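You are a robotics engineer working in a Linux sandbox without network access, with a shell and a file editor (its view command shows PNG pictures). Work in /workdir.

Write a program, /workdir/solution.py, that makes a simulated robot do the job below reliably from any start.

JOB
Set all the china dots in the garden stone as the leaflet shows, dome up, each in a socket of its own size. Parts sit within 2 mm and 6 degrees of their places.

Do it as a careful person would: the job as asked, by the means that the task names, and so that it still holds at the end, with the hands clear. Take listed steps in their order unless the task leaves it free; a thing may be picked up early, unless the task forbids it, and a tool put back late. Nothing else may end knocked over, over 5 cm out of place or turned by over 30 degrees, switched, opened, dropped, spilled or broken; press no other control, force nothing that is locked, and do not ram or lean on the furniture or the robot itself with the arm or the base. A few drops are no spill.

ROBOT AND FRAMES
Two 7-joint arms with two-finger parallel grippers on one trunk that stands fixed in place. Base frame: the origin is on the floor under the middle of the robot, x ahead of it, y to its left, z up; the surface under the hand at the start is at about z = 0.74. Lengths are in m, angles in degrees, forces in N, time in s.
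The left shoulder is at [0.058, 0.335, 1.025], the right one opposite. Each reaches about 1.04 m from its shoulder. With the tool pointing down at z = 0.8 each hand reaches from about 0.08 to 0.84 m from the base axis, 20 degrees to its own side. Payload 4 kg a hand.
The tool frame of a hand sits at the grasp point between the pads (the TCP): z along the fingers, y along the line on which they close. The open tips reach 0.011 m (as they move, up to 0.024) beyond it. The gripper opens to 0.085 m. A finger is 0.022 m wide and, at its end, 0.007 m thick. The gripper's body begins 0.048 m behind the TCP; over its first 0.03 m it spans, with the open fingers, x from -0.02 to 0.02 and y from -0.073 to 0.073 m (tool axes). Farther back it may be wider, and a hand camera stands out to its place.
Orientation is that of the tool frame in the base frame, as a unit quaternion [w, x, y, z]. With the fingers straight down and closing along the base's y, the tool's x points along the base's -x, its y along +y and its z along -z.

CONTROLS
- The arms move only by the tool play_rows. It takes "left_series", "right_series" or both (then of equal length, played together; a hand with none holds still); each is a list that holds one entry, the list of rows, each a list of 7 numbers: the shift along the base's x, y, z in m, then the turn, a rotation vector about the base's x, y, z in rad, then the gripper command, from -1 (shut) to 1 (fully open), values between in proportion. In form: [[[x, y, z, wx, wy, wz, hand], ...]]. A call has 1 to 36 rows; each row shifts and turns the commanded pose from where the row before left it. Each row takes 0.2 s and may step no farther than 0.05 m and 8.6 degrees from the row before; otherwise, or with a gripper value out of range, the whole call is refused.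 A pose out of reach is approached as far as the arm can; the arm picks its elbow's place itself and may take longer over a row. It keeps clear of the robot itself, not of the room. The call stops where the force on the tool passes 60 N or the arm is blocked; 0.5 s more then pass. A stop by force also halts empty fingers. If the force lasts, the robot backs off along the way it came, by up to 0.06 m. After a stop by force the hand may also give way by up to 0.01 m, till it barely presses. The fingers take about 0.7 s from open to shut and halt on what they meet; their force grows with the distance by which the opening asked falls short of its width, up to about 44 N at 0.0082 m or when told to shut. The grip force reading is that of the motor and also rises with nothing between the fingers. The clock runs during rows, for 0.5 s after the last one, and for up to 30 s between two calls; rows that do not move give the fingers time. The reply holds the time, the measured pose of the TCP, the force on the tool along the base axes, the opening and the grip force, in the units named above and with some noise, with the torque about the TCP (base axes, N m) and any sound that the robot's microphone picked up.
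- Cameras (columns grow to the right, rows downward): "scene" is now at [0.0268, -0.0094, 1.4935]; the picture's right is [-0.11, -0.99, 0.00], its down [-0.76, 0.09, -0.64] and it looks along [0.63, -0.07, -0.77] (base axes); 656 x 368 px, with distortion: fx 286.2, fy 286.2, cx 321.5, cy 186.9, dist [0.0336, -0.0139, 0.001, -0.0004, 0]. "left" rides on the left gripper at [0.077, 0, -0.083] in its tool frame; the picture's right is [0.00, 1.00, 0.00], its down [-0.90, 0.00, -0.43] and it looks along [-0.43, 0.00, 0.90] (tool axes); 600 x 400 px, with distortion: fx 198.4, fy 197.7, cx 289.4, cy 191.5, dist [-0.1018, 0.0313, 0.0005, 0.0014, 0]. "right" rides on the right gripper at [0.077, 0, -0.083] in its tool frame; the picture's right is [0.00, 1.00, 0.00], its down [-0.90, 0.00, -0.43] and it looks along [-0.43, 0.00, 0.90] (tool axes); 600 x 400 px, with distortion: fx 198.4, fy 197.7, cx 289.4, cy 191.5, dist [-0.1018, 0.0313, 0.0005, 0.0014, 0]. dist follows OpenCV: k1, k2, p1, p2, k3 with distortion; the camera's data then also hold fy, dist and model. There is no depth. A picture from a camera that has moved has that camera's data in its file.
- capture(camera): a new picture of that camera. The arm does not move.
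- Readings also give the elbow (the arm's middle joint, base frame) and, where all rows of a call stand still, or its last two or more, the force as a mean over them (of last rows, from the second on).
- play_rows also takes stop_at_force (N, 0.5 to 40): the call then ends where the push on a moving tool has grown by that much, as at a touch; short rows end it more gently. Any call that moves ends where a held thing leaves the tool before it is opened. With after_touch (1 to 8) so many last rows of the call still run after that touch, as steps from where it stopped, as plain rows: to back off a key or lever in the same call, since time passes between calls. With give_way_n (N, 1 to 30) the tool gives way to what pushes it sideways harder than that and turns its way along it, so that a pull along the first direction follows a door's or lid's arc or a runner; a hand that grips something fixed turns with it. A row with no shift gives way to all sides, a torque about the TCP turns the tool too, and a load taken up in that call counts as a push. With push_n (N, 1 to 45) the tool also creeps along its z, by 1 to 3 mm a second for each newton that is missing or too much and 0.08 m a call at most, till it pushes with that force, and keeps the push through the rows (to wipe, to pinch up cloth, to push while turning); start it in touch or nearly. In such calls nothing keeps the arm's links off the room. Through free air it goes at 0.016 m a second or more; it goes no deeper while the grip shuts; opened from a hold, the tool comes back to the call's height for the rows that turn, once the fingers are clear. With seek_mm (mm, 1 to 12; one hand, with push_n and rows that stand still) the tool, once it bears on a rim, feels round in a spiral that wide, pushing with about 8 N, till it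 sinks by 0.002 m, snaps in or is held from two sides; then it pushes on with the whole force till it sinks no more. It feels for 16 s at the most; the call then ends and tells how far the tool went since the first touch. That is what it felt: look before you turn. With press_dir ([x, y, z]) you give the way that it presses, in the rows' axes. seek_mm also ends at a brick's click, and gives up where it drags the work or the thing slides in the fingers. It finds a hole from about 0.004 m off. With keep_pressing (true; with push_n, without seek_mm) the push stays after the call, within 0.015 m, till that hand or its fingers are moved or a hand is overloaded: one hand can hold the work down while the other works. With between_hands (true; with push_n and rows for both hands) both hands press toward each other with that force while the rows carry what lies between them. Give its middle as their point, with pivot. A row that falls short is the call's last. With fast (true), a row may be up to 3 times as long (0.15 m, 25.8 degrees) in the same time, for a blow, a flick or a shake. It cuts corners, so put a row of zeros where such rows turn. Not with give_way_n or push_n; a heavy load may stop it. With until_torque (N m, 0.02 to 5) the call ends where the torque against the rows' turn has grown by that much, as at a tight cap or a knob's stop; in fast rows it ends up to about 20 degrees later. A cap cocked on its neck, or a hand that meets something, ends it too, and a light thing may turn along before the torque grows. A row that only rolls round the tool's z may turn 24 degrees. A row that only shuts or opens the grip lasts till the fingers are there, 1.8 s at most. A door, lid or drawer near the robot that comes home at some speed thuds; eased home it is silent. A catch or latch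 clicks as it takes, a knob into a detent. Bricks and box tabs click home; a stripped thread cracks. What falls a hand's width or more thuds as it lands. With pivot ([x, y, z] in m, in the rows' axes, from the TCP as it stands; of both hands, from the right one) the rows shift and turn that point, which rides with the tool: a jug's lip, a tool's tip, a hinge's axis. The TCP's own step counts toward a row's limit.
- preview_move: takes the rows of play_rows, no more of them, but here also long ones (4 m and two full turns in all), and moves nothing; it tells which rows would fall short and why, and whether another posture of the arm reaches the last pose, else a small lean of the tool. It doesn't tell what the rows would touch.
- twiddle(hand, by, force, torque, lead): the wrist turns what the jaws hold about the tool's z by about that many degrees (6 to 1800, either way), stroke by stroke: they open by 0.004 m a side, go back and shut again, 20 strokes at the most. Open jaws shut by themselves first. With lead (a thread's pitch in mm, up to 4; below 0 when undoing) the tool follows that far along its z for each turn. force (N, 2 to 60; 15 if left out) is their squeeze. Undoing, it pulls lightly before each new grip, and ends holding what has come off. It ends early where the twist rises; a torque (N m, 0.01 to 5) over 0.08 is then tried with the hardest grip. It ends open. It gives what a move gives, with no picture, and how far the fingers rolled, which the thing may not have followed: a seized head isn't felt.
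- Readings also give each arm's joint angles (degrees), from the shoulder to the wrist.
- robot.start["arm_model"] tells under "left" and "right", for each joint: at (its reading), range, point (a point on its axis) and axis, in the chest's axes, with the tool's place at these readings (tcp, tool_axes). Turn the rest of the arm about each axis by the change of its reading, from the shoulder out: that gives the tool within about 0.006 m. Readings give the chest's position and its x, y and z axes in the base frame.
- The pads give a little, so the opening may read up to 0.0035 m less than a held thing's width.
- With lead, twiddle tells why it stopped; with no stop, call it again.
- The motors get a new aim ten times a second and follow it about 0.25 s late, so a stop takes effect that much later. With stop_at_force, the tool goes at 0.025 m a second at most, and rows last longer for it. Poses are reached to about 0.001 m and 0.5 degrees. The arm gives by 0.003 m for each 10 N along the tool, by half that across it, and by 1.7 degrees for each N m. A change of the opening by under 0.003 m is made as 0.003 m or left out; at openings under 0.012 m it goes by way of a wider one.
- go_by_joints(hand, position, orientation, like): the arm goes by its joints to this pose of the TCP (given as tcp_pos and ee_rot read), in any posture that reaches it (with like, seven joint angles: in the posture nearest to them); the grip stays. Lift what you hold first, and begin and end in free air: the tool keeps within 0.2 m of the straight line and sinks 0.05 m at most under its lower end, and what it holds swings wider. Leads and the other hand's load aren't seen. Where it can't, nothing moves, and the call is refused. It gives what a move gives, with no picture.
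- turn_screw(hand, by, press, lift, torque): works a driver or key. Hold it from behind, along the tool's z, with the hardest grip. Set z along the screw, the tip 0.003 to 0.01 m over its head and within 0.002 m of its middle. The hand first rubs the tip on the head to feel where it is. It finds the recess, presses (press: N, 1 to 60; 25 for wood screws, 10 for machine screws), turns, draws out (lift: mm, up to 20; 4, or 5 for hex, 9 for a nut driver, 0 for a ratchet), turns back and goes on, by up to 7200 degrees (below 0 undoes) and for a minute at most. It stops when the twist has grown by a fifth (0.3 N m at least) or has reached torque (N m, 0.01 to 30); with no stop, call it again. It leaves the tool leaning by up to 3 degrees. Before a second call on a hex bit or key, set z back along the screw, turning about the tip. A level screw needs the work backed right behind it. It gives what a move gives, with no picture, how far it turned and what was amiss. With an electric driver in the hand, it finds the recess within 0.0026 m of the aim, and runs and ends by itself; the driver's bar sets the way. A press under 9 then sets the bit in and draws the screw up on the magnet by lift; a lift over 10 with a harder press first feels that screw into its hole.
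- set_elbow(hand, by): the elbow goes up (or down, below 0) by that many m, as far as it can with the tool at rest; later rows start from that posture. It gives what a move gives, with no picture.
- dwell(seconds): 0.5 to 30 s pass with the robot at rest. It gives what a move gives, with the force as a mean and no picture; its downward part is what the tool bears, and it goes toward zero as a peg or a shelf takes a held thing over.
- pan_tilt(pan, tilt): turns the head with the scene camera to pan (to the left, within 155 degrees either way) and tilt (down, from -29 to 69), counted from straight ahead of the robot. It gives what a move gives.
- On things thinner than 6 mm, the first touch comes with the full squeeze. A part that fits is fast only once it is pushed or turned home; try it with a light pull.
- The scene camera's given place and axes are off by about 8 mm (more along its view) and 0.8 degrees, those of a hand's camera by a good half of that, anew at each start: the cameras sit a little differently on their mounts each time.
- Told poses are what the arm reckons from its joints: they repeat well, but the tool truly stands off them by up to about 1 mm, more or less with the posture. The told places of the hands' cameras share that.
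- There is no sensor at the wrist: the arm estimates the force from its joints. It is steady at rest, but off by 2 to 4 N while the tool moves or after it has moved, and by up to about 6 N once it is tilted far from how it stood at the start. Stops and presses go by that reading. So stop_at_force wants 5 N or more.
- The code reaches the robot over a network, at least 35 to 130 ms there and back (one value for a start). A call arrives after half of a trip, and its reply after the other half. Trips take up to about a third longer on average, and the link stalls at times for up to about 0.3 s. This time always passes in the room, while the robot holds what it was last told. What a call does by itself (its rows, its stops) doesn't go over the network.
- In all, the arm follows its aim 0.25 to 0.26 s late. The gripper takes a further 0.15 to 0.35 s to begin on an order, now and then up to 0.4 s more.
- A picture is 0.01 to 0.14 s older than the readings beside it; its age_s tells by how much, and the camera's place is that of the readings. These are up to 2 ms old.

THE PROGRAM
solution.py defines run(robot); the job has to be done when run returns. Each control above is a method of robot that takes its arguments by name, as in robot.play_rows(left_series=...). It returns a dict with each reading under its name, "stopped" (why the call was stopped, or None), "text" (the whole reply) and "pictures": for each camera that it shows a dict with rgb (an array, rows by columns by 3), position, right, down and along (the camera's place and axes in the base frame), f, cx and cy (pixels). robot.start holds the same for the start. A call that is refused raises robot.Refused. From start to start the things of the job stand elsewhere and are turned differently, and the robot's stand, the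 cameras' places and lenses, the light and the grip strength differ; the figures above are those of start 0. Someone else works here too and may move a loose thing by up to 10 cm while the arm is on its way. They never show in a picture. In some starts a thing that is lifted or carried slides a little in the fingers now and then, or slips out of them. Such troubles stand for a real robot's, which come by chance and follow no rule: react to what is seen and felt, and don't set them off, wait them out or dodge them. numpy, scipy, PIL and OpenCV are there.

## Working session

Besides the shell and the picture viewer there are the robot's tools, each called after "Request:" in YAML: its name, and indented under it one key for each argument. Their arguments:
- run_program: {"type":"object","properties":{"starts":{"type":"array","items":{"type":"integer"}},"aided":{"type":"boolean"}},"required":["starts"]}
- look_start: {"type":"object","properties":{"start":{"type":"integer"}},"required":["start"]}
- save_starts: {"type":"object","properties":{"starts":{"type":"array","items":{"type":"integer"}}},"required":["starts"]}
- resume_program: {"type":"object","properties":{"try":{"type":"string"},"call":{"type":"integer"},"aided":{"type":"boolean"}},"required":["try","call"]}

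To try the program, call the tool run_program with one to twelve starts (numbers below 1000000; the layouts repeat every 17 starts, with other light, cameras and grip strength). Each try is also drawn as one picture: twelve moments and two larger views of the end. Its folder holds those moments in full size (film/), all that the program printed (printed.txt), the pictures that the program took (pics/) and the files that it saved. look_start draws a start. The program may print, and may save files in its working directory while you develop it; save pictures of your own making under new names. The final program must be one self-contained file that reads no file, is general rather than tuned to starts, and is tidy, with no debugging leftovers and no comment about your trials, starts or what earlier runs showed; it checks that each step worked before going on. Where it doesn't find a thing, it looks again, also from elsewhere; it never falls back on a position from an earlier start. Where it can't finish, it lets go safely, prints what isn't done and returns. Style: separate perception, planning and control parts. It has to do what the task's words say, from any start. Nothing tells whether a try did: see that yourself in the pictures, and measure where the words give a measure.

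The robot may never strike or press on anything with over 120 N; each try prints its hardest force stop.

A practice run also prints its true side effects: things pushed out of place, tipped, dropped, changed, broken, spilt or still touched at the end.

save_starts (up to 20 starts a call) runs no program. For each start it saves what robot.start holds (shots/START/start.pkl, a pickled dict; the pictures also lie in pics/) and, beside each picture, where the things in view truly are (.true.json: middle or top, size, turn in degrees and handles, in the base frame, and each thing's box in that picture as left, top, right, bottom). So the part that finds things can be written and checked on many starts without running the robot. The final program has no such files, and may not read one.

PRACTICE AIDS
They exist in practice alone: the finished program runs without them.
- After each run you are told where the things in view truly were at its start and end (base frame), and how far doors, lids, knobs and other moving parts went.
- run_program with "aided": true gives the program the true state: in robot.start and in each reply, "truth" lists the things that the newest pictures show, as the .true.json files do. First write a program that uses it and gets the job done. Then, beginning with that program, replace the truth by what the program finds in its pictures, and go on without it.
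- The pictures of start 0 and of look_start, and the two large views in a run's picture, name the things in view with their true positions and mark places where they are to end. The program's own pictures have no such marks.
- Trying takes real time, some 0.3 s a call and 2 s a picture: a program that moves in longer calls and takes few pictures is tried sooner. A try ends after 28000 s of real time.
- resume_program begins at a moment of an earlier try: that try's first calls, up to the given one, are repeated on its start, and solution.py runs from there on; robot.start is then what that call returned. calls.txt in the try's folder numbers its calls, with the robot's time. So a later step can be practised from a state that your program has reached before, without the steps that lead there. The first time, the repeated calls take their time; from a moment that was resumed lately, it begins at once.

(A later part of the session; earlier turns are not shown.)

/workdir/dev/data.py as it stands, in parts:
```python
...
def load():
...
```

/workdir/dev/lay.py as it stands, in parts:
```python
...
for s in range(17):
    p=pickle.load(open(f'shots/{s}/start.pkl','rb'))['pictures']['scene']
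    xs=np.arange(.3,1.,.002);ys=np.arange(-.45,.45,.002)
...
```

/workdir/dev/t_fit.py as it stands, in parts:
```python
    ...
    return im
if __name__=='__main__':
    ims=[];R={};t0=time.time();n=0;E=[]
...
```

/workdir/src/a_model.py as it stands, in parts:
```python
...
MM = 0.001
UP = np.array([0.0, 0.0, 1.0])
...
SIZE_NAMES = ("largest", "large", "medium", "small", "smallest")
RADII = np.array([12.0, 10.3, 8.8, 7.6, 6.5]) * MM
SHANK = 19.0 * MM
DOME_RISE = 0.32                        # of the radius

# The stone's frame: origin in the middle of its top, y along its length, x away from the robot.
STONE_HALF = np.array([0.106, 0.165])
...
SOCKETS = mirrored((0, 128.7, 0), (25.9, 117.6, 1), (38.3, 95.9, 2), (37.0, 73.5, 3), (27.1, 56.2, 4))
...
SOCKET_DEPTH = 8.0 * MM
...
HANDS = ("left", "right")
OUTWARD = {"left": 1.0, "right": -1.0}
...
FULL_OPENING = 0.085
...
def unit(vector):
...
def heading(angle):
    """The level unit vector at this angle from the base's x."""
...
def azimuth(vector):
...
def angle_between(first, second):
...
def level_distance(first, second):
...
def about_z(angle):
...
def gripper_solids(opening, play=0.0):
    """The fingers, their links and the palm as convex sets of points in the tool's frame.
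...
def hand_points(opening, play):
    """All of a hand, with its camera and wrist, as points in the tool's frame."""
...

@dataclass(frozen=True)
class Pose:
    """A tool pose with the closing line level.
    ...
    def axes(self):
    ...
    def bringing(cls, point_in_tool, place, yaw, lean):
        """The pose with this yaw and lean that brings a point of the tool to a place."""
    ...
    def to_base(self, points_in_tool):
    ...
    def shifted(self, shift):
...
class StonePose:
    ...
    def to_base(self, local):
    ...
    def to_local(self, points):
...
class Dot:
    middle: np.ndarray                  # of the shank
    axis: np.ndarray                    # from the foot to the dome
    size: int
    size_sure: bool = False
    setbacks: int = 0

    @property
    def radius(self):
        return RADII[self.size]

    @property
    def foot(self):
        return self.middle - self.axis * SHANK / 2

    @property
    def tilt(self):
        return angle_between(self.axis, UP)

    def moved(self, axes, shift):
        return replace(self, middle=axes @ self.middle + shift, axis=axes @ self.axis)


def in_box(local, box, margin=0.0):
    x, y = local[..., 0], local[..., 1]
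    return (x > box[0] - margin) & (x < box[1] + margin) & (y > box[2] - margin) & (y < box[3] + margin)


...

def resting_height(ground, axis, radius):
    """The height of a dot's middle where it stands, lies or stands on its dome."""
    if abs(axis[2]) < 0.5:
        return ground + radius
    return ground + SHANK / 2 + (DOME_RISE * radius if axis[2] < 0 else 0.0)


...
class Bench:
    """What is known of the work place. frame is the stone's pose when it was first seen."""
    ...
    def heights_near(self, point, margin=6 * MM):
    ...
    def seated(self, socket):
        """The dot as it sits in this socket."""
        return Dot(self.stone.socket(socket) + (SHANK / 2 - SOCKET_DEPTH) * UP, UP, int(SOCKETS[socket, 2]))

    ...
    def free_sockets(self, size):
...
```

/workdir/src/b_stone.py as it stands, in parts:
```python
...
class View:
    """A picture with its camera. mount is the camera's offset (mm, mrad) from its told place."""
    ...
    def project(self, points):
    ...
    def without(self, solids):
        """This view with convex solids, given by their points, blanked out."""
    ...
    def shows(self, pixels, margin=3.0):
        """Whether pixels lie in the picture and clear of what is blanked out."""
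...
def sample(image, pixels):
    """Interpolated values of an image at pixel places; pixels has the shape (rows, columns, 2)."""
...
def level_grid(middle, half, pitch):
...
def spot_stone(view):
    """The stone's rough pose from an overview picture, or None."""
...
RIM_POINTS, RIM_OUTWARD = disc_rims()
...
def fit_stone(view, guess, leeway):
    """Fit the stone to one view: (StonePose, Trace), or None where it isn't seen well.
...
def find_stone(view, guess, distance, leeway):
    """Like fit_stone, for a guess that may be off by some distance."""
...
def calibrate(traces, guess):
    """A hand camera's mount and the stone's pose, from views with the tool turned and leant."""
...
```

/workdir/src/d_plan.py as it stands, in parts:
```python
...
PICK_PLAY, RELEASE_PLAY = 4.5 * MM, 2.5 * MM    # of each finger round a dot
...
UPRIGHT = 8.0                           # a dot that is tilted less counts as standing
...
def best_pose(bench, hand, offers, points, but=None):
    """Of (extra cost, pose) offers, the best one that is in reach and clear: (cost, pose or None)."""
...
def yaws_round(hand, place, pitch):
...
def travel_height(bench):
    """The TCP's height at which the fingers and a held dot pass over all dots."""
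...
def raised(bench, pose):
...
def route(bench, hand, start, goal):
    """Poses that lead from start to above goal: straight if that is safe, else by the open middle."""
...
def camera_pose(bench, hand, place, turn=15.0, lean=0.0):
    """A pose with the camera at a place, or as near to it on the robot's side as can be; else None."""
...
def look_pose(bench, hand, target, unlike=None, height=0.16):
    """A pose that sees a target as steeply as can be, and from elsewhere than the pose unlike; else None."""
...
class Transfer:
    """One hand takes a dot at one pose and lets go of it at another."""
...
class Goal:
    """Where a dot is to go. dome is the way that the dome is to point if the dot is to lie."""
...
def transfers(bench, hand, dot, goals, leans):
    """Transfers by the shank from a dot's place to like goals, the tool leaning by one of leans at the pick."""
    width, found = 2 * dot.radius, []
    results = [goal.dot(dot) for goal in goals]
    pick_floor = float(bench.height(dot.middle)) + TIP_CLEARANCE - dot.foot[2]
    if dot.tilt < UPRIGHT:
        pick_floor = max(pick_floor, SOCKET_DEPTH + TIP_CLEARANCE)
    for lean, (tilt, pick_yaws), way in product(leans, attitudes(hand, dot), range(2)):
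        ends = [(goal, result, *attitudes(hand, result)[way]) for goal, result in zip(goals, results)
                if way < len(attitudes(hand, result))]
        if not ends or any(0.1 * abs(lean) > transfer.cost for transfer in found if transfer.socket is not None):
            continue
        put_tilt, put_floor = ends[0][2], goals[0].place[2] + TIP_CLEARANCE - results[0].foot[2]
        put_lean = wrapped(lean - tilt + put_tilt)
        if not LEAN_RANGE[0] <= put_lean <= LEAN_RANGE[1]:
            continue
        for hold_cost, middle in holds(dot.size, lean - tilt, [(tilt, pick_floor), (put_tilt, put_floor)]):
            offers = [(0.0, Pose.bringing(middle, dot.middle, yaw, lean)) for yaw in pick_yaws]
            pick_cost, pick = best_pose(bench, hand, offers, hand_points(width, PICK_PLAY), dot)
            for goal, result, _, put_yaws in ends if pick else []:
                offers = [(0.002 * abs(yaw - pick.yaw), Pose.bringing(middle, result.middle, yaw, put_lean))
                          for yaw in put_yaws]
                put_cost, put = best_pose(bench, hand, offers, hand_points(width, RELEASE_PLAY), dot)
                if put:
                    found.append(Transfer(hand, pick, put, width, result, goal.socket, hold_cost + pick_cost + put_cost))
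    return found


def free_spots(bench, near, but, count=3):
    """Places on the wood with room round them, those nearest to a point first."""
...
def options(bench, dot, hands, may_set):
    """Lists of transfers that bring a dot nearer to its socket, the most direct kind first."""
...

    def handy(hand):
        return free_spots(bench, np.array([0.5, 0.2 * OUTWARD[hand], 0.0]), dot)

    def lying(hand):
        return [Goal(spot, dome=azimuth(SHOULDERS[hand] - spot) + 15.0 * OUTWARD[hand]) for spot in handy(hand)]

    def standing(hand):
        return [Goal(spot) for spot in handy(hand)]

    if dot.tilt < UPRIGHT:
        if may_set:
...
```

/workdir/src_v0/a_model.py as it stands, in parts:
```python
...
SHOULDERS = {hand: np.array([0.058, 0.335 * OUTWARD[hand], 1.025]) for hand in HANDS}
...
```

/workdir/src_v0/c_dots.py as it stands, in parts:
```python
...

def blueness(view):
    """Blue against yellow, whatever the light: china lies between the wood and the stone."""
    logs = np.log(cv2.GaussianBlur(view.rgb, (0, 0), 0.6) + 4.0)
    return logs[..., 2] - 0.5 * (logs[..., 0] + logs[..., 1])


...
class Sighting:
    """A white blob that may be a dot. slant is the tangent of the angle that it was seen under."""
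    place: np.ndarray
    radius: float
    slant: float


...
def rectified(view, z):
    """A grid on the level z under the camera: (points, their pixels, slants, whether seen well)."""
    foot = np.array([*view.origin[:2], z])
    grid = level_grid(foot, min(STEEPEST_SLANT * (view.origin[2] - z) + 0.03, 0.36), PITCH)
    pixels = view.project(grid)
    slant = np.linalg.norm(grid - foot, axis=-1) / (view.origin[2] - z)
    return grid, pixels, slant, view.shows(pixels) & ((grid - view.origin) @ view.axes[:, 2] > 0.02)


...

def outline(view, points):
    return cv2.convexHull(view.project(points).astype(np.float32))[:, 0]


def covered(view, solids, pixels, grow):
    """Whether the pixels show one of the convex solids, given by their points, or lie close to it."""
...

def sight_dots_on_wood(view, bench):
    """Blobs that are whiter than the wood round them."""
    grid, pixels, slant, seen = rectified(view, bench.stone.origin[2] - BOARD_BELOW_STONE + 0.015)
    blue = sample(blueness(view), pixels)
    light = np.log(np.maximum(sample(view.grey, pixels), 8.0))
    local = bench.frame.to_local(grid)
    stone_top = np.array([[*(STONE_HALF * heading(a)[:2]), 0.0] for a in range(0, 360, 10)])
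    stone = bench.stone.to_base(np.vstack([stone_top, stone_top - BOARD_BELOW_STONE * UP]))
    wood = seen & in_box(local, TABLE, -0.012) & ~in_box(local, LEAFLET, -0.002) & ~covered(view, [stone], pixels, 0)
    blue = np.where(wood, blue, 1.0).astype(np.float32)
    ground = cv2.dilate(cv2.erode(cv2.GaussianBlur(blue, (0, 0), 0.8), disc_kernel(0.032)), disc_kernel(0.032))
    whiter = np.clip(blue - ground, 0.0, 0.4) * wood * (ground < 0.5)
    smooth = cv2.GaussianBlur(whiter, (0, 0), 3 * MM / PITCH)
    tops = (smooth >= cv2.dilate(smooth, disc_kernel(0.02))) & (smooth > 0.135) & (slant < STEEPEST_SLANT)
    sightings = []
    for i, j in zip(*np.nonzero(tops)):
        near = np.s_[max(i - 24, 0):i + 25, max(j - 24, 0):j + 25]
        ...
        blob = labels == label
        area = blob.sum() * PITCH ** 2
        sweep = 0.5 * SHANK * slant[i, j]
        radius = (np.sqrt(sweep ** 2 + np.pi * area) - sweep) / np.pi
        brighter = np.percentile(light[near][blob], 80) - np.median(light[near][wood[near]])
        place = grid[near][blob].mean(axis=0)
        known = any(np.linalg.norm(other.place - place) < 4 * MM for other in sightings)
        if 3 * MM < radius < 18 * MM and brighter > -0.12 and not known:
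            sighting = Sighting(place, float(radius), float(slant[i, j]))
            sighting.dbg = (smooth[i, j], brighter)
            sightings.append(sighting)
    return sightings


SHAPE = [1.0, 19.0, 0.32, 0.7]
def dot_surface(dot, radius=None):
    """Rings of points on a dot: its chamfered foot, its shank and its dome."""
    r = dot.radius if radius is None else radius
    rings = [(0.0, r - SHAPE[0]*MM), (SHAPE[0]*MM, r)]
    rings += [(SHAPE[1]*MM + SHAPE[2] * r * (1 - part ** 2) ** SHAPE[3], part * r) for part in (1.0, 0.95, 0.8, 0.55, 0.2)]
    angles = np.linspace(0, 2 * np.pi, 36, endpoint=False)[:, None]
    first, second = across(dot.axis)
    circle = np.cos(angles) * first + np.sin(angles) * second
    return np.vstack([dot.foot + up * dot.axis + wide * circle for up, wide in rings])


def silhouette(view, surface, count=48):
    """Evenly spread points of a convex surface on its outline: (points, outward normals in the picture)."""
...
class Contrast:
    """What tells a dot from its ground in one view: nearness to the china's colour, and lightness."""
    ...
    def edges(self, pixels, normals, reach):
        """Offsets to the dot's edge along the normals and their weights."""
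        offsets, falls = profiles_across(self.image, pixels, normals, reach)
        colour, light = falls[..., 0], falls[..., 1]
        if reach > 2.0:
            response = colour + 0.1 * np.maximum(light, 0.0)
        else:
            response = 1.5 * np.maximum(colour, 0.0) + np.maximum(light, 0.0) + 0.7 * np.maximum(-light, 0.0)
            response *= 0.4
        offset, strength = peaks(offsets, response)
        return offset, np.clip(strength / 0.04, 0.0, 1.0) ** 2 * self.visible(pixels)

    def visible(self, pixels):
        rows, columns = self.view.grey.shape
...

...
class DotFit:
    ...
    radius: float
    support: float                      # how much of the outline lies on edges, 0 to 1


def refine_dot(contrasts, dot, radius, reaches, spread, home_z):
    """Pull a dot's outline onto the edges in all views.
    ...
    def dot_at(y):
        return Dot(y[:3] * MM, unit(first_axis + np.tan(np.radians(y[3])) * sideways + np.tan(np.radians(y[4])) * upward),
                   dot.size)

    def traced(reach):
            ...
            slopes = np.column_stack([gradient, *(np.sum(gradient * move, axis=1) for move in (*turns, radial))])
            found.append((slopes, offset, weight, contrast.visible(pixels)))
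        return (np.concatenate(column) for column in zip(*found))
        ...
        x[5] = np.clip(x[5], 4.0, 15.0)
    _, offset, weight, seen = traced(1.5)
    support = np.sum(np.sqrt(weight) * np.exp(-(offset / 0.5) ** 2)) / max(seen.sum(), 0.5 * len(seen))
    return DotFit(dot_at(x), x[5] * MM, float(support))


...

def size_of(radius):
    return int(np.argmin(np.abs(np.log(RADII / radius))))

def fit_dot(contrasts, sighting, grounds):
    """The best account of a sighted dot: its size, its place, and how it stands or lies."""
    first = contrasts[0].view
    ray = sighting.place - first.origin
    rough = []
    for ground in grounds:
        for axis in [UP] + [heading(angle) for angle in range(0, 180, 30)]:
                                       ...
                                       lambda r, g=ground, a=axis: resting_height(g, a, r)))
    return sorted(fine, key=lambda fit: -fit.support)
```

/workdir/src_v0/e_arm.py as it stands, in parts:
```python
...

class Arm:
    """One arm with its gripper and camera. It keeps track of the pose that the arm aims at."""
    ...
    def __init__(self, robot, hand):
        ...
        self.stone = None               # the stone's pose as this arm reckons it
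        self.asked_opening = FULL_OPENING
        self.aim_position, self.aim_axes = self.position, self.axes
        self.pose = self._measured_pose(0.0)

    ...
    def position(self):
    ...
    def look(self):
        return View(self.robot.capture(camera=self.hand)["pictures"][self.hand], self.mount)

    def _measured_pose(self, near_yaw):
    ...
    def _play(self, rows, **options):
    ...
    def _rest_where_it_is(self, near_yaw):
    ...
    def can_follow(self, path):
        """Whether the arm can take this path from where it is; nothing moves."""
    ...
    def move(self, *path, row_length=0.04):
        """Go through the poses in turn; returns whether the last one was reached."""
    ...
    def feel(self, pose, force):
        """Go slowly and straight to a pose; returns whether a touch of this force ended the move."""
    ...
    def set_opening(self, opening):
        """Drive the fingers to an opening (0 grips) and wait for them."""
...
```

```bash
cd /workdir && df -h . | tail -1 && python3 - <<'E'
p='src/a_model.py'; s=open(p).read()
s=s.replace('''    size_sure: bool = False
''','''    sunk: float = 0.0                   # how much of the shank is hidden in a socket
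    size_sure: bool = False
''')
s=s.replace('''        return Dot(self.stone.socket(socket) + (SHANK / 2 - SOCKET_DEPTH) * UP, UP, int(SOCKETS[socket, 2]))''',
'''        middle = self.stone.socket(socket) + (SHANK / 2 - SOCKET_DEPTH) * UP
        return Dot(middle, UP, int(SOCKETS[socket, 2]), SOCKET_DEPTH)''')
s=s.replace('''DOME_RISE = 0.32                        # of the radius
''','''DOME_RISE = 0.32                        # of the radius
FOOT_CHAMFER = 1.0 * MM
''')
open(p,'w').write(s)

p='src/d_plan.py'; s=open(p).read()
s=s.replace('''        if not ends or any(0.1 * abs(lean) > transfer.cost for transfer in found if transfer.socket is not None):
''','''        if not ends or (found and abs(lean) > abs(found[0].pick.lean) + 20.0 - 10.0 * (dot.tilt < UPRIGHT)):
''')
s=s.replace('''                    found.append(Transfer(hand, pick, put, width, result, goal.socket, hold_cost + pick_cost + put_cost))
''','''                    far_side = goal.socket is not None and (goal.place - bench.stone.origin)[1] * OUTWARD[hand] < 0
                    cost = hold_cost + pick_cost + put_cost + 1.0 * far_side
                    found.append(Transfer(hand, pick, put, width, result, goal.socket, cost))
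''')
open(p,'w').write(s)

p='src/c_dots.py'; s=open(p).read()
s=s[:s.index('def in_box(')]+s[s.index('def blueness('):]
s=s.replace('''    """A white blob that may be a dot. slant is the tangent of the angle that it was seen under."""
    place: np.ndarray
    radius: float
    slant: float
''','''    """A white blob in a view that may be a dot."""
    view: View
    place: np.ndarray
    radius: float

    @property
    def slant(self):
        return float(self.view.slant(self.place))

    def miss(self, point):
        """How far a point lies from the line of sight."""
        return float(np.linalg.norm(np.cross(unit(self.place - self.view.origin), point - self.view.origin)))
''')
s=s.replace('''    slant = np.linalg.norm(grid - foot, axis=-1) / (view.origin[2] - z)
    return grid, pixels, slant, view.shows(pixels) & ((grid - view.origin) @ view.axes[:, 2] > 0.02)''',
'''    return grid, pixels, view.slant(grid), view.shows(pixels)''')
s=s[:s.index('def outline(')]+s[s.index('def sight_dots_on_wood('):]
s=s.replace(''' & ~covered(view, [stone], pixels, 0)''',''' & view.without([stone]).shows(pixels, 0.0)''')
s=s.replace('''            sighting = Sighting(place, float(radius), float(slant[i, j]))
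            sighting.dbg = (smooth[i, j], brighter)
            sightings.append(sighting)
''','''            sightings.append(Sighting(view, place, float(radius)))
''')
s=s.replace('''SHAPE = [1.0, 19.0, 0.32, 0.7]
''','').replace('''    rings = [(0.0, r - SHAPE[0]*MM), (SHAPE[0]*MM, r)]
    rings += [(SHAPE[1]*MM + SHAPE[2] * r * (1 - part ** 2) ** SHAPE[3], part * r) for part in (1.0, 0.95, 0.8, 0.55, 0.2)]
''','''    rings = [(dot.sunk, r - FOOT_CHAMFER), (max(dot.sunk, FOOT_CHAMFER), r)]
    rings += [(SHANK + DOME_RISE * r * (1 - part ** 2) ** 0.7, part * r) for part in (1.0, 0.95, 0.8, 0.55, 0.2)]
''')
s=s.replace('''** 2 * self.visible(pixels)''','''** 2 * self.view.shows(pixels, 1.5)''')
s=s[:s.index('    def visible(')].rstrip()+'\n\n\n'+s[s.index('@dataclass\nclass DotFit'):]
s=s.replace('contrast.visible(pixels)','contrast.view.shows(pixels, 1.5)')
s=s.replace('''        return Dot(y[:3] * MM, unit(first_axis + np.tan(np.radians(y[3])) * sideways + np.tan(np.radians(y[4])) * upward),
                   dot.size)
''','''        axis = unit(first_axis + np.tan(np.radians(y[3])) * sideways + np.tan(np.radians(y[4])) * upward)
        return replace(dot, middle=y[:3] * MM, axis=axis)
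''')
s=s.replace('''    support: float                      # how much of the outline lies on edges, 0 to 1
''','''    supports: np.ndarray                # how much of the outline lies on edges in each view, 0 to 1

    @property
    def support(self):
        return float(self.supports.mean())
''')
s=s.replace('''    _, offset, weight, seen = traced(1.5)
    support = np.sum(np.sqrt(weight) * np.exp(-(offset / 0.5) ** 2)) / max(seen.sum(), 0.5 * len(seen))
    return DotFit(dot_at(x), x[5] * MM, float(support))
''','''    _, offset, weight, seen = (np.reshape(column, (len(contrasts), -1)) for column in traced(1.5))
    on_edges = np.sum(np.sqrt(weight) * np.exp(-(offset / 0.5) ** 2), axis=1)
    return DotFit(dot_at(x), x[5] * MM, on_edges / np.maximum(seen.sum(axis=1), 0.5 * seen.shape[1]))
''')
s=s[:s.index('def resting_height(')]+s[s.index('def size_of('):]
s=s.replace('''def fit_dot(contrasts, sighting, grounds):
    """The best account of a sighted dot: its size, its place, and how it stands or lies."""
    first = contrasts[0].view
    ray = sighting.place - first.origin
    rough = []
    for ground in grounds:''','''def fit_dot(bench, sighting, views):
    """The best account of a sighted dot in these views: its size, its place, and how it stands or lies."""
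    contrasts = [Contrast(view, sighting.place) for view in views]
    first = sighting.view
    ray = sighting.place - first.origin
    rough = []
    for ground in bench.heights_near(sighting.place):''')
s=s.replace('''    return sorted(fine, key=lambda fit: -fit.support)
''','''    return max(fine, key=lambda fit: fit.support)


def sight_dots(view, bench):
    return sight_dots_on_wood(view, bench)


def update_dots(bench, views):
    """Bring the list of loose dots up to date with what the views show; returns their sightings."""
    sightings = sorted((s for view in views for s in sight_dots(view, bench)), key=lambda s: s.slant)

    def gone(dot):
        in_plain_view = any(view.slant(dot.middle) < 0.8 and view.shows(view.project(dot.middle), 20.0) for view in views)
        return in_plain_view and all(s.miss(dot.middle) > 12 * MM for s in sightings)

    bench.loose = [dot for dot in bench.loose if not gone(dot)]
    for sighting in sightings:
        if all(sighting.miss(dot.middle) > dot.radius + 4 * MM for dot in bench.loose):
            alike = [s.view for s in sightings if s.miss(sighting.place) < 12 * MM]
            fit = fit_dot(bench, sighting, alike[:2])
            if fit.support > 0.3 and all(level_distance(fit.dot.middle, dot.middle) > 11 * MM for dot in bench.loose):
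                bench.loose.append(fit.dot)
    return sightings


def foot_offset(view, dot, way):
    """How far along a level way a held dot's foot is seen from where it should be; None if it isn't seen.

    The dark mouth of a socket has to lie behind the foot.
    """
    points, normals = silhouette(view, dot_surface(dot), 72)
    on_foot = ((points - dot.foot) @ dot.axis < 1.2 * FOOT_CHAMFER) & view.shows(view.project(points), 1.5)
    if on_foot.sum() < 5:
        return None
    shifts = np.arange(-6.0, 6.01, 0.1) * MM
    pixels = view.project(points[on_foot] + shifts[:, None, None] * way)
    inside, outside = (np.log(sample(view.grey, pixels + side * normals[on_foot]).clip(0) + 8.0) for side in (-0.7, 0.7))
    falls = np.clip(inside - outside, -0.2, 1.0).mean(axis=1)
    return float(shifts[falls.argmax()]) if falls.max() > 0.12 else None


def sits_in_socket(view, bench, socket):
    """Whether a view shows a dot standing straight and fully down in this socket."""
    dot = bench.seated(socket)
    fit = refine_dot([Contrast(view, dot.middle + SHANK / 2 * UP)], dot, dot.radius, (2.5, 1.5),
                     [3, 3, 0.01, 0.1, 0.1, 0.01], lambda radius: dot.middle[2])
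    dome = sample(view.grey, view.project(level_grid(dot.middle + SHANK / 2 * UP, 3 * MM, MM)))
    paint = sample(view.grey, view.project(bench.stone.to_base(RIM_POINTS - 3 * MM * RIM_OUTWARD))[:, None])
    return fit.support > 0.3 and level_distance(fit.dot.middle, dot.middle) < 2 * MM and np.median(dome) > 0.3 * np.percentile(paint, 75)
''')
open(p,'w').write(s)

p='src/e_arm.py'; s=open(p).read()
s=s.replace('''        return View(self.robot.capture(camera=self.hand)["pictures"][self.hand], self.mount)
''','''        view = View(self.robot.capture(camera=self.hand)["pictures"][self.hand], self.mount)
        return view.without([self.position + solid @ self.axes.T for solid in gripper_solids(round(self.opening, 3))])
''')
s=s.replace('''        self.asked_opening = FULL_OPENING
''','''        self.asked_opening = FULL_OPENING
        self.held = None                # the dot in the fingers, in the tool's frame
''')
s=s.rstrip()+'''

    def seek(self, force, radius):
        """From a touch on a socket's rim, feel round for the socket and press down into it."""
        self._play([[0.0] * 6 + [-1.0]] * 2, push_n=force, seek_mm=radius / MM, press_dir=[0.0, 0.0, -1.0])
        self._rest_where_it_is(self.pose.yaw)

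    def park(self):
        """Go to the arm's own side and take the usual posture there, with the wrist unwound."""
        x, y, z, w = Rotation.from_matrix(PARKED[self.hand].axes).as_quat()
        self.reading = self.robot.go_by_joints(hand=self.hand, position=PARKED[self.hand].position.tolist(),
                                               orientation=[w, x, y, z], like=PARKED_JOINTS)
        self._rest_where_it_is(PARKED[self.hand].yaw)


'''
s=s.replace('''class Arm:''','''PARKED = {hand: Pose(np.array([0.40, 0.38 * OUTWARD[hand], 0.98]), 30.0 * OUTWARD[hand]) for hand in HANDS}
PARKED_JOINTS = [-35.0, 25.0, -50.0, 115.0, 25.0, 50.0, 135.0]


class Arm:''')
open(p,'w').write(s)
E
cat > src/f_job.py <<'E'
# ======================================================================================
# The job
# ======================================================================================

class Setback(Exception):
    """A step didn't work out; the job can go on after a fresh look."""


class Job:
    TOUCH = 8.0                         # N, ends a move that may meet something
    SEATING = 12.0                      # N, guides a dot down a socket's chamfer
    TRIES_PER_DOT = 8

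    # Camera places in the stone's frame, for the left hand; those of the right are their mirror image.
    CALIBRATION_VIEWS = (((-0.05, 0.04, 0.20), 15, 0), ((-0.04, 0.06, 0.145), 15, 0), ((-0.13, 0.06, 0.145), 15, 28),
                         ((-0.03, 0.02, 0.16), 80, 0), ((0.02, 0.05, 0.16), 160, 0), ((-0.02, 0.07, 0.19), 25, -15))
    SURVEY_VIEWS = ((-0.03, 0.15, 0.22), (-0.03, 0.38, 0.22), (-0.24, 0.38, 0.22), (-0.24, 0.10, 0.22))

    def __init__(self, robot):
        self.robot = robot
        self.arms = {hand: Arm(robot, hand) for hand in HANDS}
        self.arm = None                 # the one at work; the other is parked
        self.bench = None

    # ---- moving and looking ----------------------------------------------------------

    def use(self, hand):
        if self.arm is not self.arms[hand]:
            self.park()
            self.arm = self.arms[hand]
            self.bench.stone = self.arm.stone or self.bench.stone

    def park(self):
        if self.arm:
            self.lift()
            self.arm.move(*route(self.bench, self.arm.hand, self.arm.pose, PARKED[self.arm.hand]))
            self.arm.park()
            self.arm = None

    def lift(self):
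        if self.arm.pose.position[2] < travel_height(self.bench) - 3 * MM:
            self.arm.move(raised(self.bench, self.arm.pose), row_length=0.02)

    def travel(self, pose):
        """Go to above a pose."""
        self.lift()
        arrived = pose is not None and self.arm.move(*route(self.bench, self.arm.hand, self.arm.pose, pose)[1:])
        self.check_hold()
        if not arrived:
            raise Setback("the hand didn't get where it was to go")

    def check_hold(self):
        if self.arm.held and self.arm.opening < 0.6 * 2 * self.arm.held.radius:
            self.arm.held = None
            raise Setback("a dot slipped out of the fingers")

    def mirrored_place(self, local):
        return self.bench.stone.to_base(np.multiply(local, [1.0, OUTWARD[self.arm.hand], 1.0]))

    def find_the_stone(self):
        for arm in self.arms.values():
            arm.park()
        stone = spot_stone(View(self.robot.capture(camera="scene")["pictures"]["scene"]))
        self.bench = Bench(stone, stone)

    def calibrate_hand(self):
        traces = []
        for place, turn, lean in self.CALIBRATION_VIEWS:
            pose = camera_pose(self.bench, self.arm.hand, self.mirrored_place(place), turn, lean)
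            if pose:
                self.travel(pose)
                found = find_stone(self.arm.look(), self.bench.stone, 0.03, 8.0)
                traces += [found[1]] if found else []
        self.arm.mount, self.arm.stone, miss = calibrate(traces, self.bench.stone)
        self.bench.stone = self.bench.frame = self.arm.stone

    def survey(self, places):
        views = []
        for place in places:
            self.travel(camera_pose(self.bench, self.arm.hand, self.mirrored_place(place)))
            views.append(self.arm.look())
        update_dots(self.bench, views)

    def refit_stone(self, view, others=()):
        """Measure the stone anew in a view from close by."""
        view = view.without([dot_surface(dot) for dot in [*self.bench.dots(), *others]])
        found = fit_stone(view, self.bench.stone, 0.5)
        if found:
            self.arm.stone = self.bench.stone = found[0]
        return bool(found)

    # ---- one dot ---------------------------------------------------------------------

    def plan(self, dot, hands, may_set):
        """The best transfer for a dot that its arm can follow, or None."""
        for found in options(self.bench, dot, hands, may_set):
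            for transfer in found[:6]:
                arm = self.arms[transfer.hand]
                path = [*route(self.bench, arm.hand, arm.pose, transfer.pick), transfer.pick,
                        *route(self.bench, arm.hand, transfer.pick, transfer.put), transfer.put]
                if arm.can_follow(path):
                    return transfer
        return None

    def inspect(self, dot, transfer):
        """Look at a dot from aside and from over its grasp; returns the transfer that fits what is seen."""
        bench, arm = self.bench, self.arm
        arm.asked_opening = transfer.width + 2 * PICK_PLAY
        self.travel(look_pose(bench, arm.hand, dot.middle, raised(bench, transfer.pick)))
        views = [arm.look()]
        sighting = min(update_dots(bench, views), key=lambda s: s.miss(dot.middle), default=None)
        if sighting is None or sighting.miss(dot.middle) > 12 * MM:
            raise Setback("a dot is no longer where it was")
        for _ in range(3):
            self.travel(transfer.pick)
            views = [views[0], arm.look()]
            fit = fit_dot(bench, sighting, views)
            if fit.supports.min() < 0.3:
                raise Setback("a dot isn't seen well")
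            size = dot.size
            dot.middle, dot.axis, dot.size, dot.size_sure = fit.dot.middle, fit.dot.axis, fit.dot.size, True
            if dot.size != size:
                raise Setback("a dot is of another size than it seemed")
            transfer = self.plan(dot, [arm.hand], True)
            if transfer is None:
                raise Setback("no way to take a dot was found")
            if angle_between(transfer.pick.axes[:, 2], arm.axes[:, 2]) < 12.0 and abs(transfer.pick.yaw - arm.pose.yaw) < 25.0:
                break
        return transfer

    def grasp(self, dot, transfer):
        arm = self.arm
        arm.asked_opening = transfer.width + 2 * PICK_PLAY
        self.travel(transfer.pick)
        if arm.feel(transfer.pick, self.TOUCH):
            raise Setback("the fingers met something on the way down")
        arm.set_opening(0.0)
        if abs(arm.opening - transfer.width) > 1.2 * MM:
            arm.set_opening(transfer.width + 2 * PICK_PLAY)
            raise Setback("the fingers didn't close on the dot")
        arm.held = dot.moved(arm.axes.T, -arm.axes.T @ arm.position)
        arm.held.middle[1] = 0.0
        self.bench.loose.remove(dot)

    def pose_for(self, middle, like):
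        """The pose, turned like another, that brings the held dot's middle to a place."""
        return Pose.bringing(self.arm.held.middle, middle, like.yaw, like.lean)

    def held_dot(self):
        return self.arm.held.moved(self.arm.axes, self.arm.position)

    def let_go(self):
        self.arm.set_opening(self.arm.opening + 2 * RELEASE_PLAY + MM)
        self.arm.held = None
        self.lift()

    def put_down(self, transfer):
        pose = self.pose_for(transfer.result.middle, transfer.put)
        self.travel(pose)
        self.arm.feel(pose.shifted(-6 * MM * UP), self.TOUCH)
        self.check_hold()
        self.bench.loose.append(transfer.result)
        self.let_go()

    def set_in_socket(self, transfer):
        arm, bench, socket = self.arm, self.bench, transfer.socket

        def pose_at(height):
            return self.pose_for(bench.stone.socket(socket) + (height + SHANK / 2) * UP, transfer.put)

        def depth():
            return bench.stone.origin[2] - self.held_dot().foot[2]

        self.travel(pose_at(0.0))
        touched = arm.feel(pose_at(5 * MM), self.TOUCH)
        self.check_hold()
        if touched:
            raise Setback("the dot met something over its socket")
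        view = arm.look()
        if not self.refit_stone(view, [self.held_dot()]):
            raise Setback("the stone isn't seen well")
        offset = foot_offset(view, self.held_dot(), heading(arm.pose.yaw))
        if offset is None or abs(offset) > 2.0 * MM:
            raise Setback("a dot slid in the fingers")
        arm.move(pose_at(3 * MM))
        arm.feel(pose_at(-SOCKET_DEPTH - 6 * MM), self.SEATING)
        if depth() < 5.5 * MM:
            arm.seek(self.SEATING, 3 * MM)
        self.check_hold()
        if depth() < 5.5 * MM:
            raise Setback("the dot didn't sink into its socket")
        self.let_go()
        bench.filled.add(socket)
        view = arm.look()
        if not sits_in_socket(view, bench, socket):
            print("not seen seated", socket)

    def put_aside(self):
        """Stand or lay the held dot on the nearest free place."""
        self.lift()
        arm, dot = self.arm, self.held_dot()
        for spot in free_spots(self.bench, dot.middle, None, 12):
            result = replace(dot, middle=np.array([*spot[:2], resting_height(spot[2], dot.axis, dot.radius)]))
            offers = [(0.01 * abs(yaw - arm.pose.yaw), Pose.bringing(arm.held.middle, result.middle, yaw, arm.pose.lean))
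                      for yaw in yaws_round(arm.hand, spot, 10.0)]
            pose = best_pose(self.bench, arm.hand, offers, hand_points(2 * dot.radius, RELEASE_PLAY))[1]
            if pose:
                return self.put_down(Transfer(arm.hand, arm.pose, pose, 2 * dot.radius, result, None, 0.0))

    def advance(self, dot):
        """Take a dot one transfer nearer to its socket."""
        dot.setbacks += 1
        transfer = self.plan(dot, HANDS, True)
        if transfer is None:
            raise Setback("no way to take a dot was found")
        self.use(transfer.hand)
        transfer = self.inspect(dot, transfer)
        self.grasp(dot, transfer)
        if transfer.socket is None:
            self.put_down(transfer)
        else:
            self.set_in_socket(transfer)

    # ---- all dots --------------------------------------------------------------------

    def next_dot(self, size):
        side = OUTWARD[self.arm.hand] if self.arm else 1.0
        dots = [dot for dot in self.bench.loose if dot.size == size and dot.setbacks < self.TRIES_PER_DOT]
        return min(dots, key=lambda dot: (dot.middle[1] * side < 0, -abs(dot.middle[1])), default=None)

    def set_size(self, size):
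        searches = 0
        while self.bench.free_sockets(size) and searches < 3:
            dot = self.next_dot(size)
            try:
                if dot:
                    self.advance(dot)
                else:
                    searches += 1
                    self.bench.loose = []
                    for hand in HANDS:
                        self.use(hand)
                        self.survey(self.SURVEY_VIEWS)
            except Setback as setback:
                print(f"Trying again: {setback}.")
                if self.arm.held:
                    self.put_aside()

    def run(self):
        self.find_the_stone()
        for hand in HANDS:
            self.use(hand)
            self.calibrate_hand()
            self.survey(self.SURVEY_VIEWS)
        for size in range(len(RADII)):
            self.set_size(size)
        self.park()
        print("filled", len(self.bench.filled))


def run(robot):
    Job(robot).run()
E
cat > dev/hooks.py <<'E'

# ---- development hooks ----
import pickle as _pk, time as _time, copy as _copy, traceback as _tb
_LOG=[]; _N=[0]; _JOB=[None]
def _r(x,k=1): return np.round(np.asarray(x,float)*1e3,k).tolist()
_out=open('trace.txt','w')
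def _p(*a): print(f'[{_N[0]}]',*a,file=_out,flush=True)
class _Robot:
    def __init__(s,r): s._r=r; s.start=r.start; s.Refused=r.Refused
    def __getattr__(s,n):
        f=getattr(s._r,n)
        def g(**k):
            _N[0]+=1
            o=f(**k)
            if n=='preview_move':
                if 'short' in o['text']: _p('  preview:',o['text'][:300].replace('\n',' | '))
            elif o.get('stopped') and not ('stop_at_force' in k and 'as much as' in str(o['stopped'])): _p('  STOPPED',n,o['stopped'])
            if 'seek_mm' in k: _p('  seek:',o['text'].split('chest axes')[-1][-400:].replace('\n',' | '))
            if n!='capture' and n!='preview_move' and 'sound' in o['text']: _p('  SOUND',[l for l in o['text'].split('\n') if 'sound' in l])
            return o
        return g
def _wrap(owner,name,after=None,before=None):
    f=owner[name] if isinstance(owner,dict) else getattr(owner,name)
    def g(*a,**k):
        if before: before(*a,**k)
        o=f(*a,**k)
        if after: after(o,*a,**k)
        return o
    if isinstance(owner,dict): owner[name]=g
    else: setattr(owner,name,g)
def _d(d): return dict(middle=d.middle.copy(),axis=d.axis.copy(),size=d.size)
def _look(v,arm):
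    import sys
    b=_JOB[0].bench; v.n=_N[0]
    _LOG.append(dict(n=_N[0],hand=arm.hand,tag=sys._getframe(2).f_code.co_name,cam={k:x for k,x in v.picture.items() if k!='rgb'},mount=arm.mount.copy(),tcp=arm.position,axes=arm.axes,opening=arm.opening,
      pose=(arm.pose.position,arm.pose.yaw,arm.pose.lean),stone=(b.stone.origin,b.stone.yaw),frame=(b.frame.origin,b.frame.yaw),loose=[_d(d) for d in b.loose],filled=set(b.filled),held=arm.held and _d(arm.held)))
_wrap(Arm,'look',_look)
_G=globals()
def _ds(d): return f's{d.size} {_r(d.middle)} tilt {d.tilt:.0f} az {azimuth(d.axis):.0f}'
def _ps(p): return f'{_r(p.position,0)} yaw {p.yaw:.0f} lean {p.lean:.0f}'
_wrap(_G,'calibrate',lambda o,t,g:_p('cal',len(t),np.round(o[0],1),_r(o[1].origin),round(o[1].yaw,2),round(o[2],2)))
_wrap(Job,'survey',lambda o,j,*a:_p('survey',len(j.bench.loose),[sum(d.size==s for d in j.bench.loose) for s in range(5)],*['\n      '+_ds(d) for d in j.bench.loose] if j.arm.hand=='right' else []))
_wrap(Job,'advance',before=lambda j,d,*a:_p('== advance',_ds(d),'clock',(j.arm or j.arms['left']).reading['clock']))
_wrap(Job,'plan',lambda t,j,*a:_p('  plan',t and f'{t.hand} pick {_ps(t.pick)} put {_ps(t.put)} socket {t.socket} cost {t.cost:.1f}'))
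def _fit(f,b,s,v):
    import sys
    if sys._getframe(2).f_code.co_name!='update_dots': _p('  fit',_ds(f.dot),np.round(f.supports,2))
_wrap(_G,'fit_dot',_fit)
_wrap(_G,'fit_stone',lambda o,v,g,l:l<1 and _p('  stone',o and (_r(o[0].origin-g.origin),round(o[0].yaw-g.yaw,2),len(o[1].points))))
_wrap(_G,'foot_offset',lambda o,*a:_p('  foot',o and _r(o)))
_wrap(_G,'sits_in_socket',lambda o,*a:o or _p('  NOT SEATED',a[-1]))
def _felt(o,a,*k):
    j=_JOB[0]; s=''
    if a.held:
        f=j.held_dot().foot; c=min((j.bench.stone.socket(i) for i in range(18)),key=lambda c:level_distance(c,f))
        s=f'foot-socket (ahead,side,up) {_r((f-c)@about_z(a.pose.yaw))}' if level_distance(c,f)<.01 else f'foot {_r(f)}'
    _p('  felt',o,s,'F',a.reading[a.hand+'_contact_force'],'open',_r(a.opening))
_wrap(Arm,'feel',_felt); _wrap(Arm,'seek',_felt)
_wrap(Arm,'set_opening',lambda o,a,w:w or _p('  grip',_r(a.opening),a.reading[a.hand+'_gripper_force'],'J',a.reading[a.hand+'_joint angles'],'elbow',_r(a.reading[a.hand+'_elbow'],0)))
_wrap(Arm,'move',lambda o,a,*p,**k:o or _p('  MOVE FAILED',a.hand,_ps(p[-1]),'at',_ps(a.pose),a.reading[a.hand+'_joint angles']))
_si=Setback.__init__
def _sb(s,*a): _p('  SETBACK',*a); _si(s,*a)
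Setback.__init__=_sb
_wrap(Job,'__init__',lambda o,j,r:_JOB.__setitem__(0,j))
_run=run
def run(robot):
    t=_time.process_time()
    try: _run(_Robot(robot))
    except Exception: _p(_tb.format_exc()); raise
    finally:
        _p('cpu',round(_time.process_time()-t)); _pk.dump(_LOG,open('log.pkl','wb'))
E
cat > build.sh <<'E'
#!/bin/sh
cd /workdir; cat src/a_model.py src/b_stone.py src/c_dots.py src/d_plan.py src/e_arm.py src/f_job.py > dev/lib.py
if [ "$1" = final ]; then cp dev/lib.py solution.py; else cat dev/lib.py dev/hooks.py $1 > solution.py; fi
python3 -m py_compile solution.py
E
chmod +x build.sh; ./build.sh; python3 --version
cat > dev/t_plan.py <<'E'
import sys,time,json,glob; sys.path.insert(0,'dev')
from lib import *
def layout(s):
    T={}
    for f in glob.glob(f'shots/{s}/pics/*.true.json'):
        j=json.load(open(f)); j=j if isinstance(j,list) else j['things']
        for t in j: T[(t['name'],tuple(t['centre']))]=t
    return list(T.values())
if __name__=='__main__':
  import pickle
  for s in map(int,sys.argv[1:]):
    T=layout(s); S=[t for t in T if 'stone' in t['name']]
    st=StonePose(np.array([*S[0]['centre'][:2],.7768]),0.) if S else spot_stone(View(pickle.load(open(f'shots/{s}/start.pkl','rb'))['pictures']['scene']))
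    b=Bench(st,st)
    for t in T:
        if 'dot' in t['name']:
            sz=SIZE_NAMES.index(t['name'].split()[0]); c=np.array(t['centre']); loc=st.to_local(c)
            ax=UP if t['tilt']<45 else (np.array([-1.,0,0]) if abs(loc[1])<.4 else np.array([0,np.sign(loc[1]),0.]))
            g=.7488 if c[2]>.7555 and t['tilt']<45 else .7398
            c=c-ax*.16*RADII[sz]; c[2]=resting_height(g,ax,RADII[sz]); b.loose.append(Dot(c,ax,sz))
    t0=time.time(); out=[]
    for size in range(5):
        for d in sorted([d for d in b.loose if d.size==size],key=lambda d:-abs(d.middle[1])):
            txt=''
            for k in range(5):
                tr=next((f[0] for f in options(b,d,HANDS,True) if f),None)
                if not tr: txt+='NONE'+str(np.round(st.to_local(d.middle),3)); break
                txt+=f'{tr.hand[0]}{tr.pick.lean:.0f}/{tr.put.lean:.0f}({tr.cost:.1f})'; b.loose.remove(d)
                if look_pose(b,tr.hand,d.middle,raised(b,tr.pick)) is None: txt+='NOLOOK'
                if tr.socket is not None: b.filled.add(tr.socket); break
                d=tr.result; b.loose.append(d); txt+='>'
            out.append(txt)
    print(s,round(time.time()-t0),' '.join(out))
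E
python3 dev/t_plan.py 0 1 2 3 4 5 6 7 8 & python3 dev/t_plan.py 9 10 11 12 13 14 15 16; wait
```

```text
/dev/vda        252G  1.8G   80G   3% /
Python 3.13.15
9 35 l0/0(2.7) r0/0(2.8) r0/0(2.8) l0/0(2.7) l0/0(2.9) l35/-55(6.3)>r0/0(2.9) r0/0(2.5)>l35/-55(6.0)>l0/0(3.0) l0/0(3.5) r0/0(3.2) l20/20(6.0) l0/0(3.2) r0/0(3.4) l0/0(3.2) r0/0(3.4) l0/0(3.3) r0/0(3.2)
10 28 r0/0(3.0) l0/0(2.9) r0/0(2.7) r0/0(2.9) l0/0(2.7) l5/5(3.8) r0/0(3.1) l0/0(3.1) l0/0(3.6) r0/0(3.4) r0/0(3.4) r0/0(4.0) l0/0(3.3) l0/0(3.4) r0/0(3.1) l0/0(3.3)
11 35 l35/-55(5.4)>l0/0(2.6) r0/0(2.8) r0/0(2.8) r0/0(2.6) l0/0(2.6) l5/5(3.7) r0/0(2.5)>l35/-55(6.0)>l0/0(3.0) l0/0(3.5) r10/10(4.6) r10/10(5.0) r0/0(3.3) l0/0(3.2) r0/0(3.3) l0/0(3.3) r-5/-5(3.5) l10/10(4.0)
12 29 r5/5(3.4) l35/-55(5.4)>l0/0(2.6) r0/0(2.7) r0/0(2.9) l0/0(2.9) l0/0(3.0) r0/0(3.0) r0/0(3.3) l10/10(4.1) l5/5(4.3) r0/0(3.2) l0/0(3.4) r5/5(4.3) l-5/-5(4.3) r0/0(3.1) l0/0(3.3)
13 40 l0/0(2.8) r0/0(2.6) r0/0(2.7) l0/0(2.6) r0/0(2.7) NONE[ 0.18   0.22  -0.019] l0/0(2.8) r0/0(2.9) l0/0(3.2) r20/20(5.4) l0/0(3.1) r0/0(3.2) l0/0(3.2) r15/15(5.7) l0/0(3.1) r0/0(2.9)
14 36 r0/0(2.8) l0/0(2.8) r0/0(2.7) r0/0(2.7) l0/0(2.7) l10/10(4.5) r0/0(2.5)>l35/-55(6.0)>l0/0(3.0) l0/0(3.2) r10/10(4.4) r5/5(4.6) r10/10(4.8) r5/5(4.2) r35/-55(6.8)>l0/0(3.5) l0/0(3.4) l0/0(3.2) r0/0(3.1)
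15 28 r0/0(2.9) l0/0(3.2) r0/0(3.2) r0/0(2.8) l0/0(2.8) l0/0(3.1) r0/0(2.9) r0/0(3.7) l0/0(3.2) l10/10(4.4) r0/0(3.3) l-55/35(6.9)>l0/0(3.4) r5/5(4.8) l0/0(3.6) r0/0(3.1) l10/10(4.0)
16 28 l0/0(2.8) r0/0(3.0) r0/0(2.8) l0/0(2.7) l0/0(2.8) r0/0(2.7) l0/0(3.0) r0/0(3.0) l0/0(3.5) r0/0(3.3) l0/0(3.2) r0/0(3.4) r5/5(4.4) l0/0(3.3) r0/0(3.2) l0/0(3.8)
0 22 r15/15(4.9)>l35/-55(4.7)>r0/0(2.9) l15/15(4.6) r0/0(2.7)>l35/-55(5.3)>l0/0(2.8) r0/0(2.8) l5/5(3.7) r20/20(4.7) r0/0(3.5) l-55/35(6.5)>l0/0(3.1) r0/0(3.6) l10/10(4.8) r0/0(3.4) r0/0(3.3) l0/0(3.5) l-10/-10(5.1) r0/0(3.1) l10/10(4.2)
1 26 l0/0(2.7) r0/0(3.0) l0/0(2.7) r0/0(2.9) l15/15(4.3) r0/0(2.8) NONE[-0.013  0.397 -0.028] r0/0(3.0) r10/10(5.3) l10/10(4.7) NONE[-0.048  0.39  -0.03 ] l0/0(2.7) r0/0(3.4) r10/10(5.2) r0/0(3.2) l0/0(2.8)
2 36 r0/0(2.8) l0/0(2.7) r15/15(4.2) r0/0(2.6) l0/0(2.7) l10/10(4.3) l0/0(3.1) r0/0(2.9) r0/0(3.4) l0/0(3.1) r0/0(3.3) l0/0(3.2) r15/15(5.4) l0/0(3.4) r0/0(3.1) l0/0(3.1)
3 34 r0/0(2.6) l0/0(2.7) r0/0(2.7) l0/0(2.9) l0/0(2.7) r10/10(4.1) r0/0(2.8) l0/0(3.1) r10/10(4.9) l0/0(3.2) r0/0(3.3) l0/0(3.2) r5/5(4.7) l0/0(3.4) r0/0(3.0) l0/0(3.0)
4 31 r0/0(2.8) l0/0(2.8) l0/0(1.3)>r35/-55(5.3)>r0/0(2.7) l0/0(2.8) r0/0(2.8) l0/0(2.8) l0/0(3.1) r0/0(3.1) r0/0(3.6) l0/0(4.2) r0/0(3.6) l0/0(3.2) l0/0(3.2) r0/0(3.4) l0/0(3.2) r0/0(3.2)
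5 31 l0/0(2.8) r0/0(3.1) l0/0(2.7) r0/0(2.8) r0/0(2.7) l15/15(4.2) r0/0(2.6)>l35/-55(6.0)>l0/0(3.0) l0/0(4.2) l0/0(4.3) r15/15(6.5) l0/0(3.2) l-30/-30(5.8)>r35/-55(6.9)>r0/0(3.3) r0/0(3.4) l20/20(6.2) l0/0(3.4) r0/0(3.0)
6 33 l0/0(2.9) r0/0(2.7) l0/0(2.6) l0/0(2.7) r0/0(2.9) r0/0(2.7) l0/0(3.0) r0/0(3.0) l0/0(3.5) r0/0(3.2) l0/0(1.3)>r35/-55(6.9)>r0/0(3.3) r0/0(3.5) r0/0(4.6) l0/0(3.2) r0/0(3.1) l0/0(3.2)
7 28 l0/0(2.8) r0/0(3.4) r0/0(2.9) l0/0(3.3) r0/0(2.7) l0/0(2.8) l0/0(3.1) r0/0(3.0) l0/0(3.5) r0/0(3.6) l0/0(3.2) r0/0(3.7) r0/0(3.3) l10/10(5.5) r0/0(3.1) l0/0(3.2)
8 35 r0/0(2.7) l0/0(2.8) r0/0(2.8) l0/0(2.6) l0/0(3.0) r15/15(4.3) r0/0(2.9) l0/0(3.1) l0/0(3.2) r10/10(5.0) r0/0(3.2) r0/0(3.4) l0/0(3.2) r35/-55(6.8)>l0/0(3.5) r-5/-5(3.7) l0/0(3.2)
```

```bash
cd /workdir && python3 - <<'E'
p='src/d_plan.py'; s=open(p).read()
s=s.replace('''    def handy(hand):
        return free_spots(bench, np.array([0.5, 0.2 * OUTWARD[hand], 0.0]), dot)

    def lying(hand):
        return [Goal(spot, dome=azimuth(SHOULDERS[hand] - spot) + 15.0 * OUTWARD[hand]) for spot in handy(hand)]

    def standing(hand):
        return [Goal(spot) for spot in handy(hand)]
''','''    def lying(hand):
        spots = free_spots(bench, SHOULDERS[hand] + [0.57, -0.05 * OUTWARD[hand], 0.0], dot)
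        return [Goal(spot, dome=azimuth(SHOULDERS[hand] - spot) + 15.0 * OUTWARD[hand]) for spot in spots]

    def standing(hand):
        return [Goal(spot) for spot in free_spots(bench, SHOULDERS[hand] + [0.42, -0.13 * OUTWARD[hand], 0.0], dot)]
''')
open(p,'w').write(s)
E
./build.sh
```

```text
(no output)
```

Request:
run_program:
  starts: [2]

```text
start 2: the program ran to its end; ended at 787 s after 494 calls; force stops 0; side effects: none; picture: runs/008_start2/film.png
truly, at the start (base frame, m): largest china dot middle [0.581, 0.225, 0.76], turned 26.0 degrees; largest china dot middle [0.685, -0.437, 0.76], turned 18.0 degrees; large china dot middle [0.406, 0.022, 0.751], turned -86.0 degrees; large china dot middle [0.717, -0.016, 0.76], turned -89.0 degrees; large china dot middle [0.726, -0.28, 0.76], turned -62.0 degrees; large china dot middle [0.381, -0.193, 0.751], turned -79.0 degrees; medium china dot middle [0.656, -0.239, 0.76], turned 158.0 degrees; medium china dot middle [0.405, -0.248, 0.751], turned 148.0 degrees; medium china dot middle [0.608, 0.155, 0.76], turned -161.0 degrees; medium china dot middle [0.635, 0.336, 0.76], turned -105.0 degrees; small china dot middle [0.649, -0.392, 0.76], turned -154.0 degrees; small china dot middle [0.726, -0.19, 0.76], turned -85.0 degrees; small china dot middle [0.483, 0.337, 0.76], turned 86.0 degrees; small china dot middle [0.405, -0.015, 0.751], turned 16.0 degrees; smallest china dot middle [0.543, -0.344, 0.759], turned -132.0 degrees; smallest china dot middle [0.634, 0.197, 0.759], turned -141.0 degrees
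truly, at the end (base frame, m): largest china dot middle [0.574, 0.088, 0.78], turned 17.0 degrees; largest china dot middle [0.574, -0.17, 0.78], turned 50.0 degrees; large china dot middle [0.547, 0.076, 0.78], turned -32.0 degrees; large china dot middle [0.599, 0.076, 0.78], turned -96.0 degrees; large china dot middle [0.6, -0.159, 0.78], turned -53.0 degrees; large china dot middle [0.548, -0.159, 0.78], turned -118.0 degrees; medium china dot middle [0.612, -0.137, 0.78], turned -157.0 degrees; medium china dot middle [0.535, -0.137, 0.78], turned 76.0 degrees; medium china dot middle [0.611, 0.055, 0.78], turned 175.0 degrees; medium china dot middle [0.535, 0.055, 0.78], turned -80.0 degrees; small china dot middle [0.61, -0.115, 0.78], turned 154.0 degrees; small china dot middle [0.537, -0.114, 0.78], turned -172.0 degrees; small china dot middle [0.61, 0.033, 0.78], turned 161.0 degrees; small china dot middle [0.536, 0.033, 0.78], turned 22.0 degrees; smallest china dot middle [0.601, -0.097, 0.779], turned 178.0 degrees; smallest china dot middle [0.6, 0.016, 0.779], turned -89.0 degrees
Trying again: the hand didn't get where it was to go.
Trying again: a dot slid in the fingers.
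Trying again: a dot slid in the fingers.
Trying again: the stone isn't seen well.
Trying again: a dot slid in the fingers.
filled 18
```

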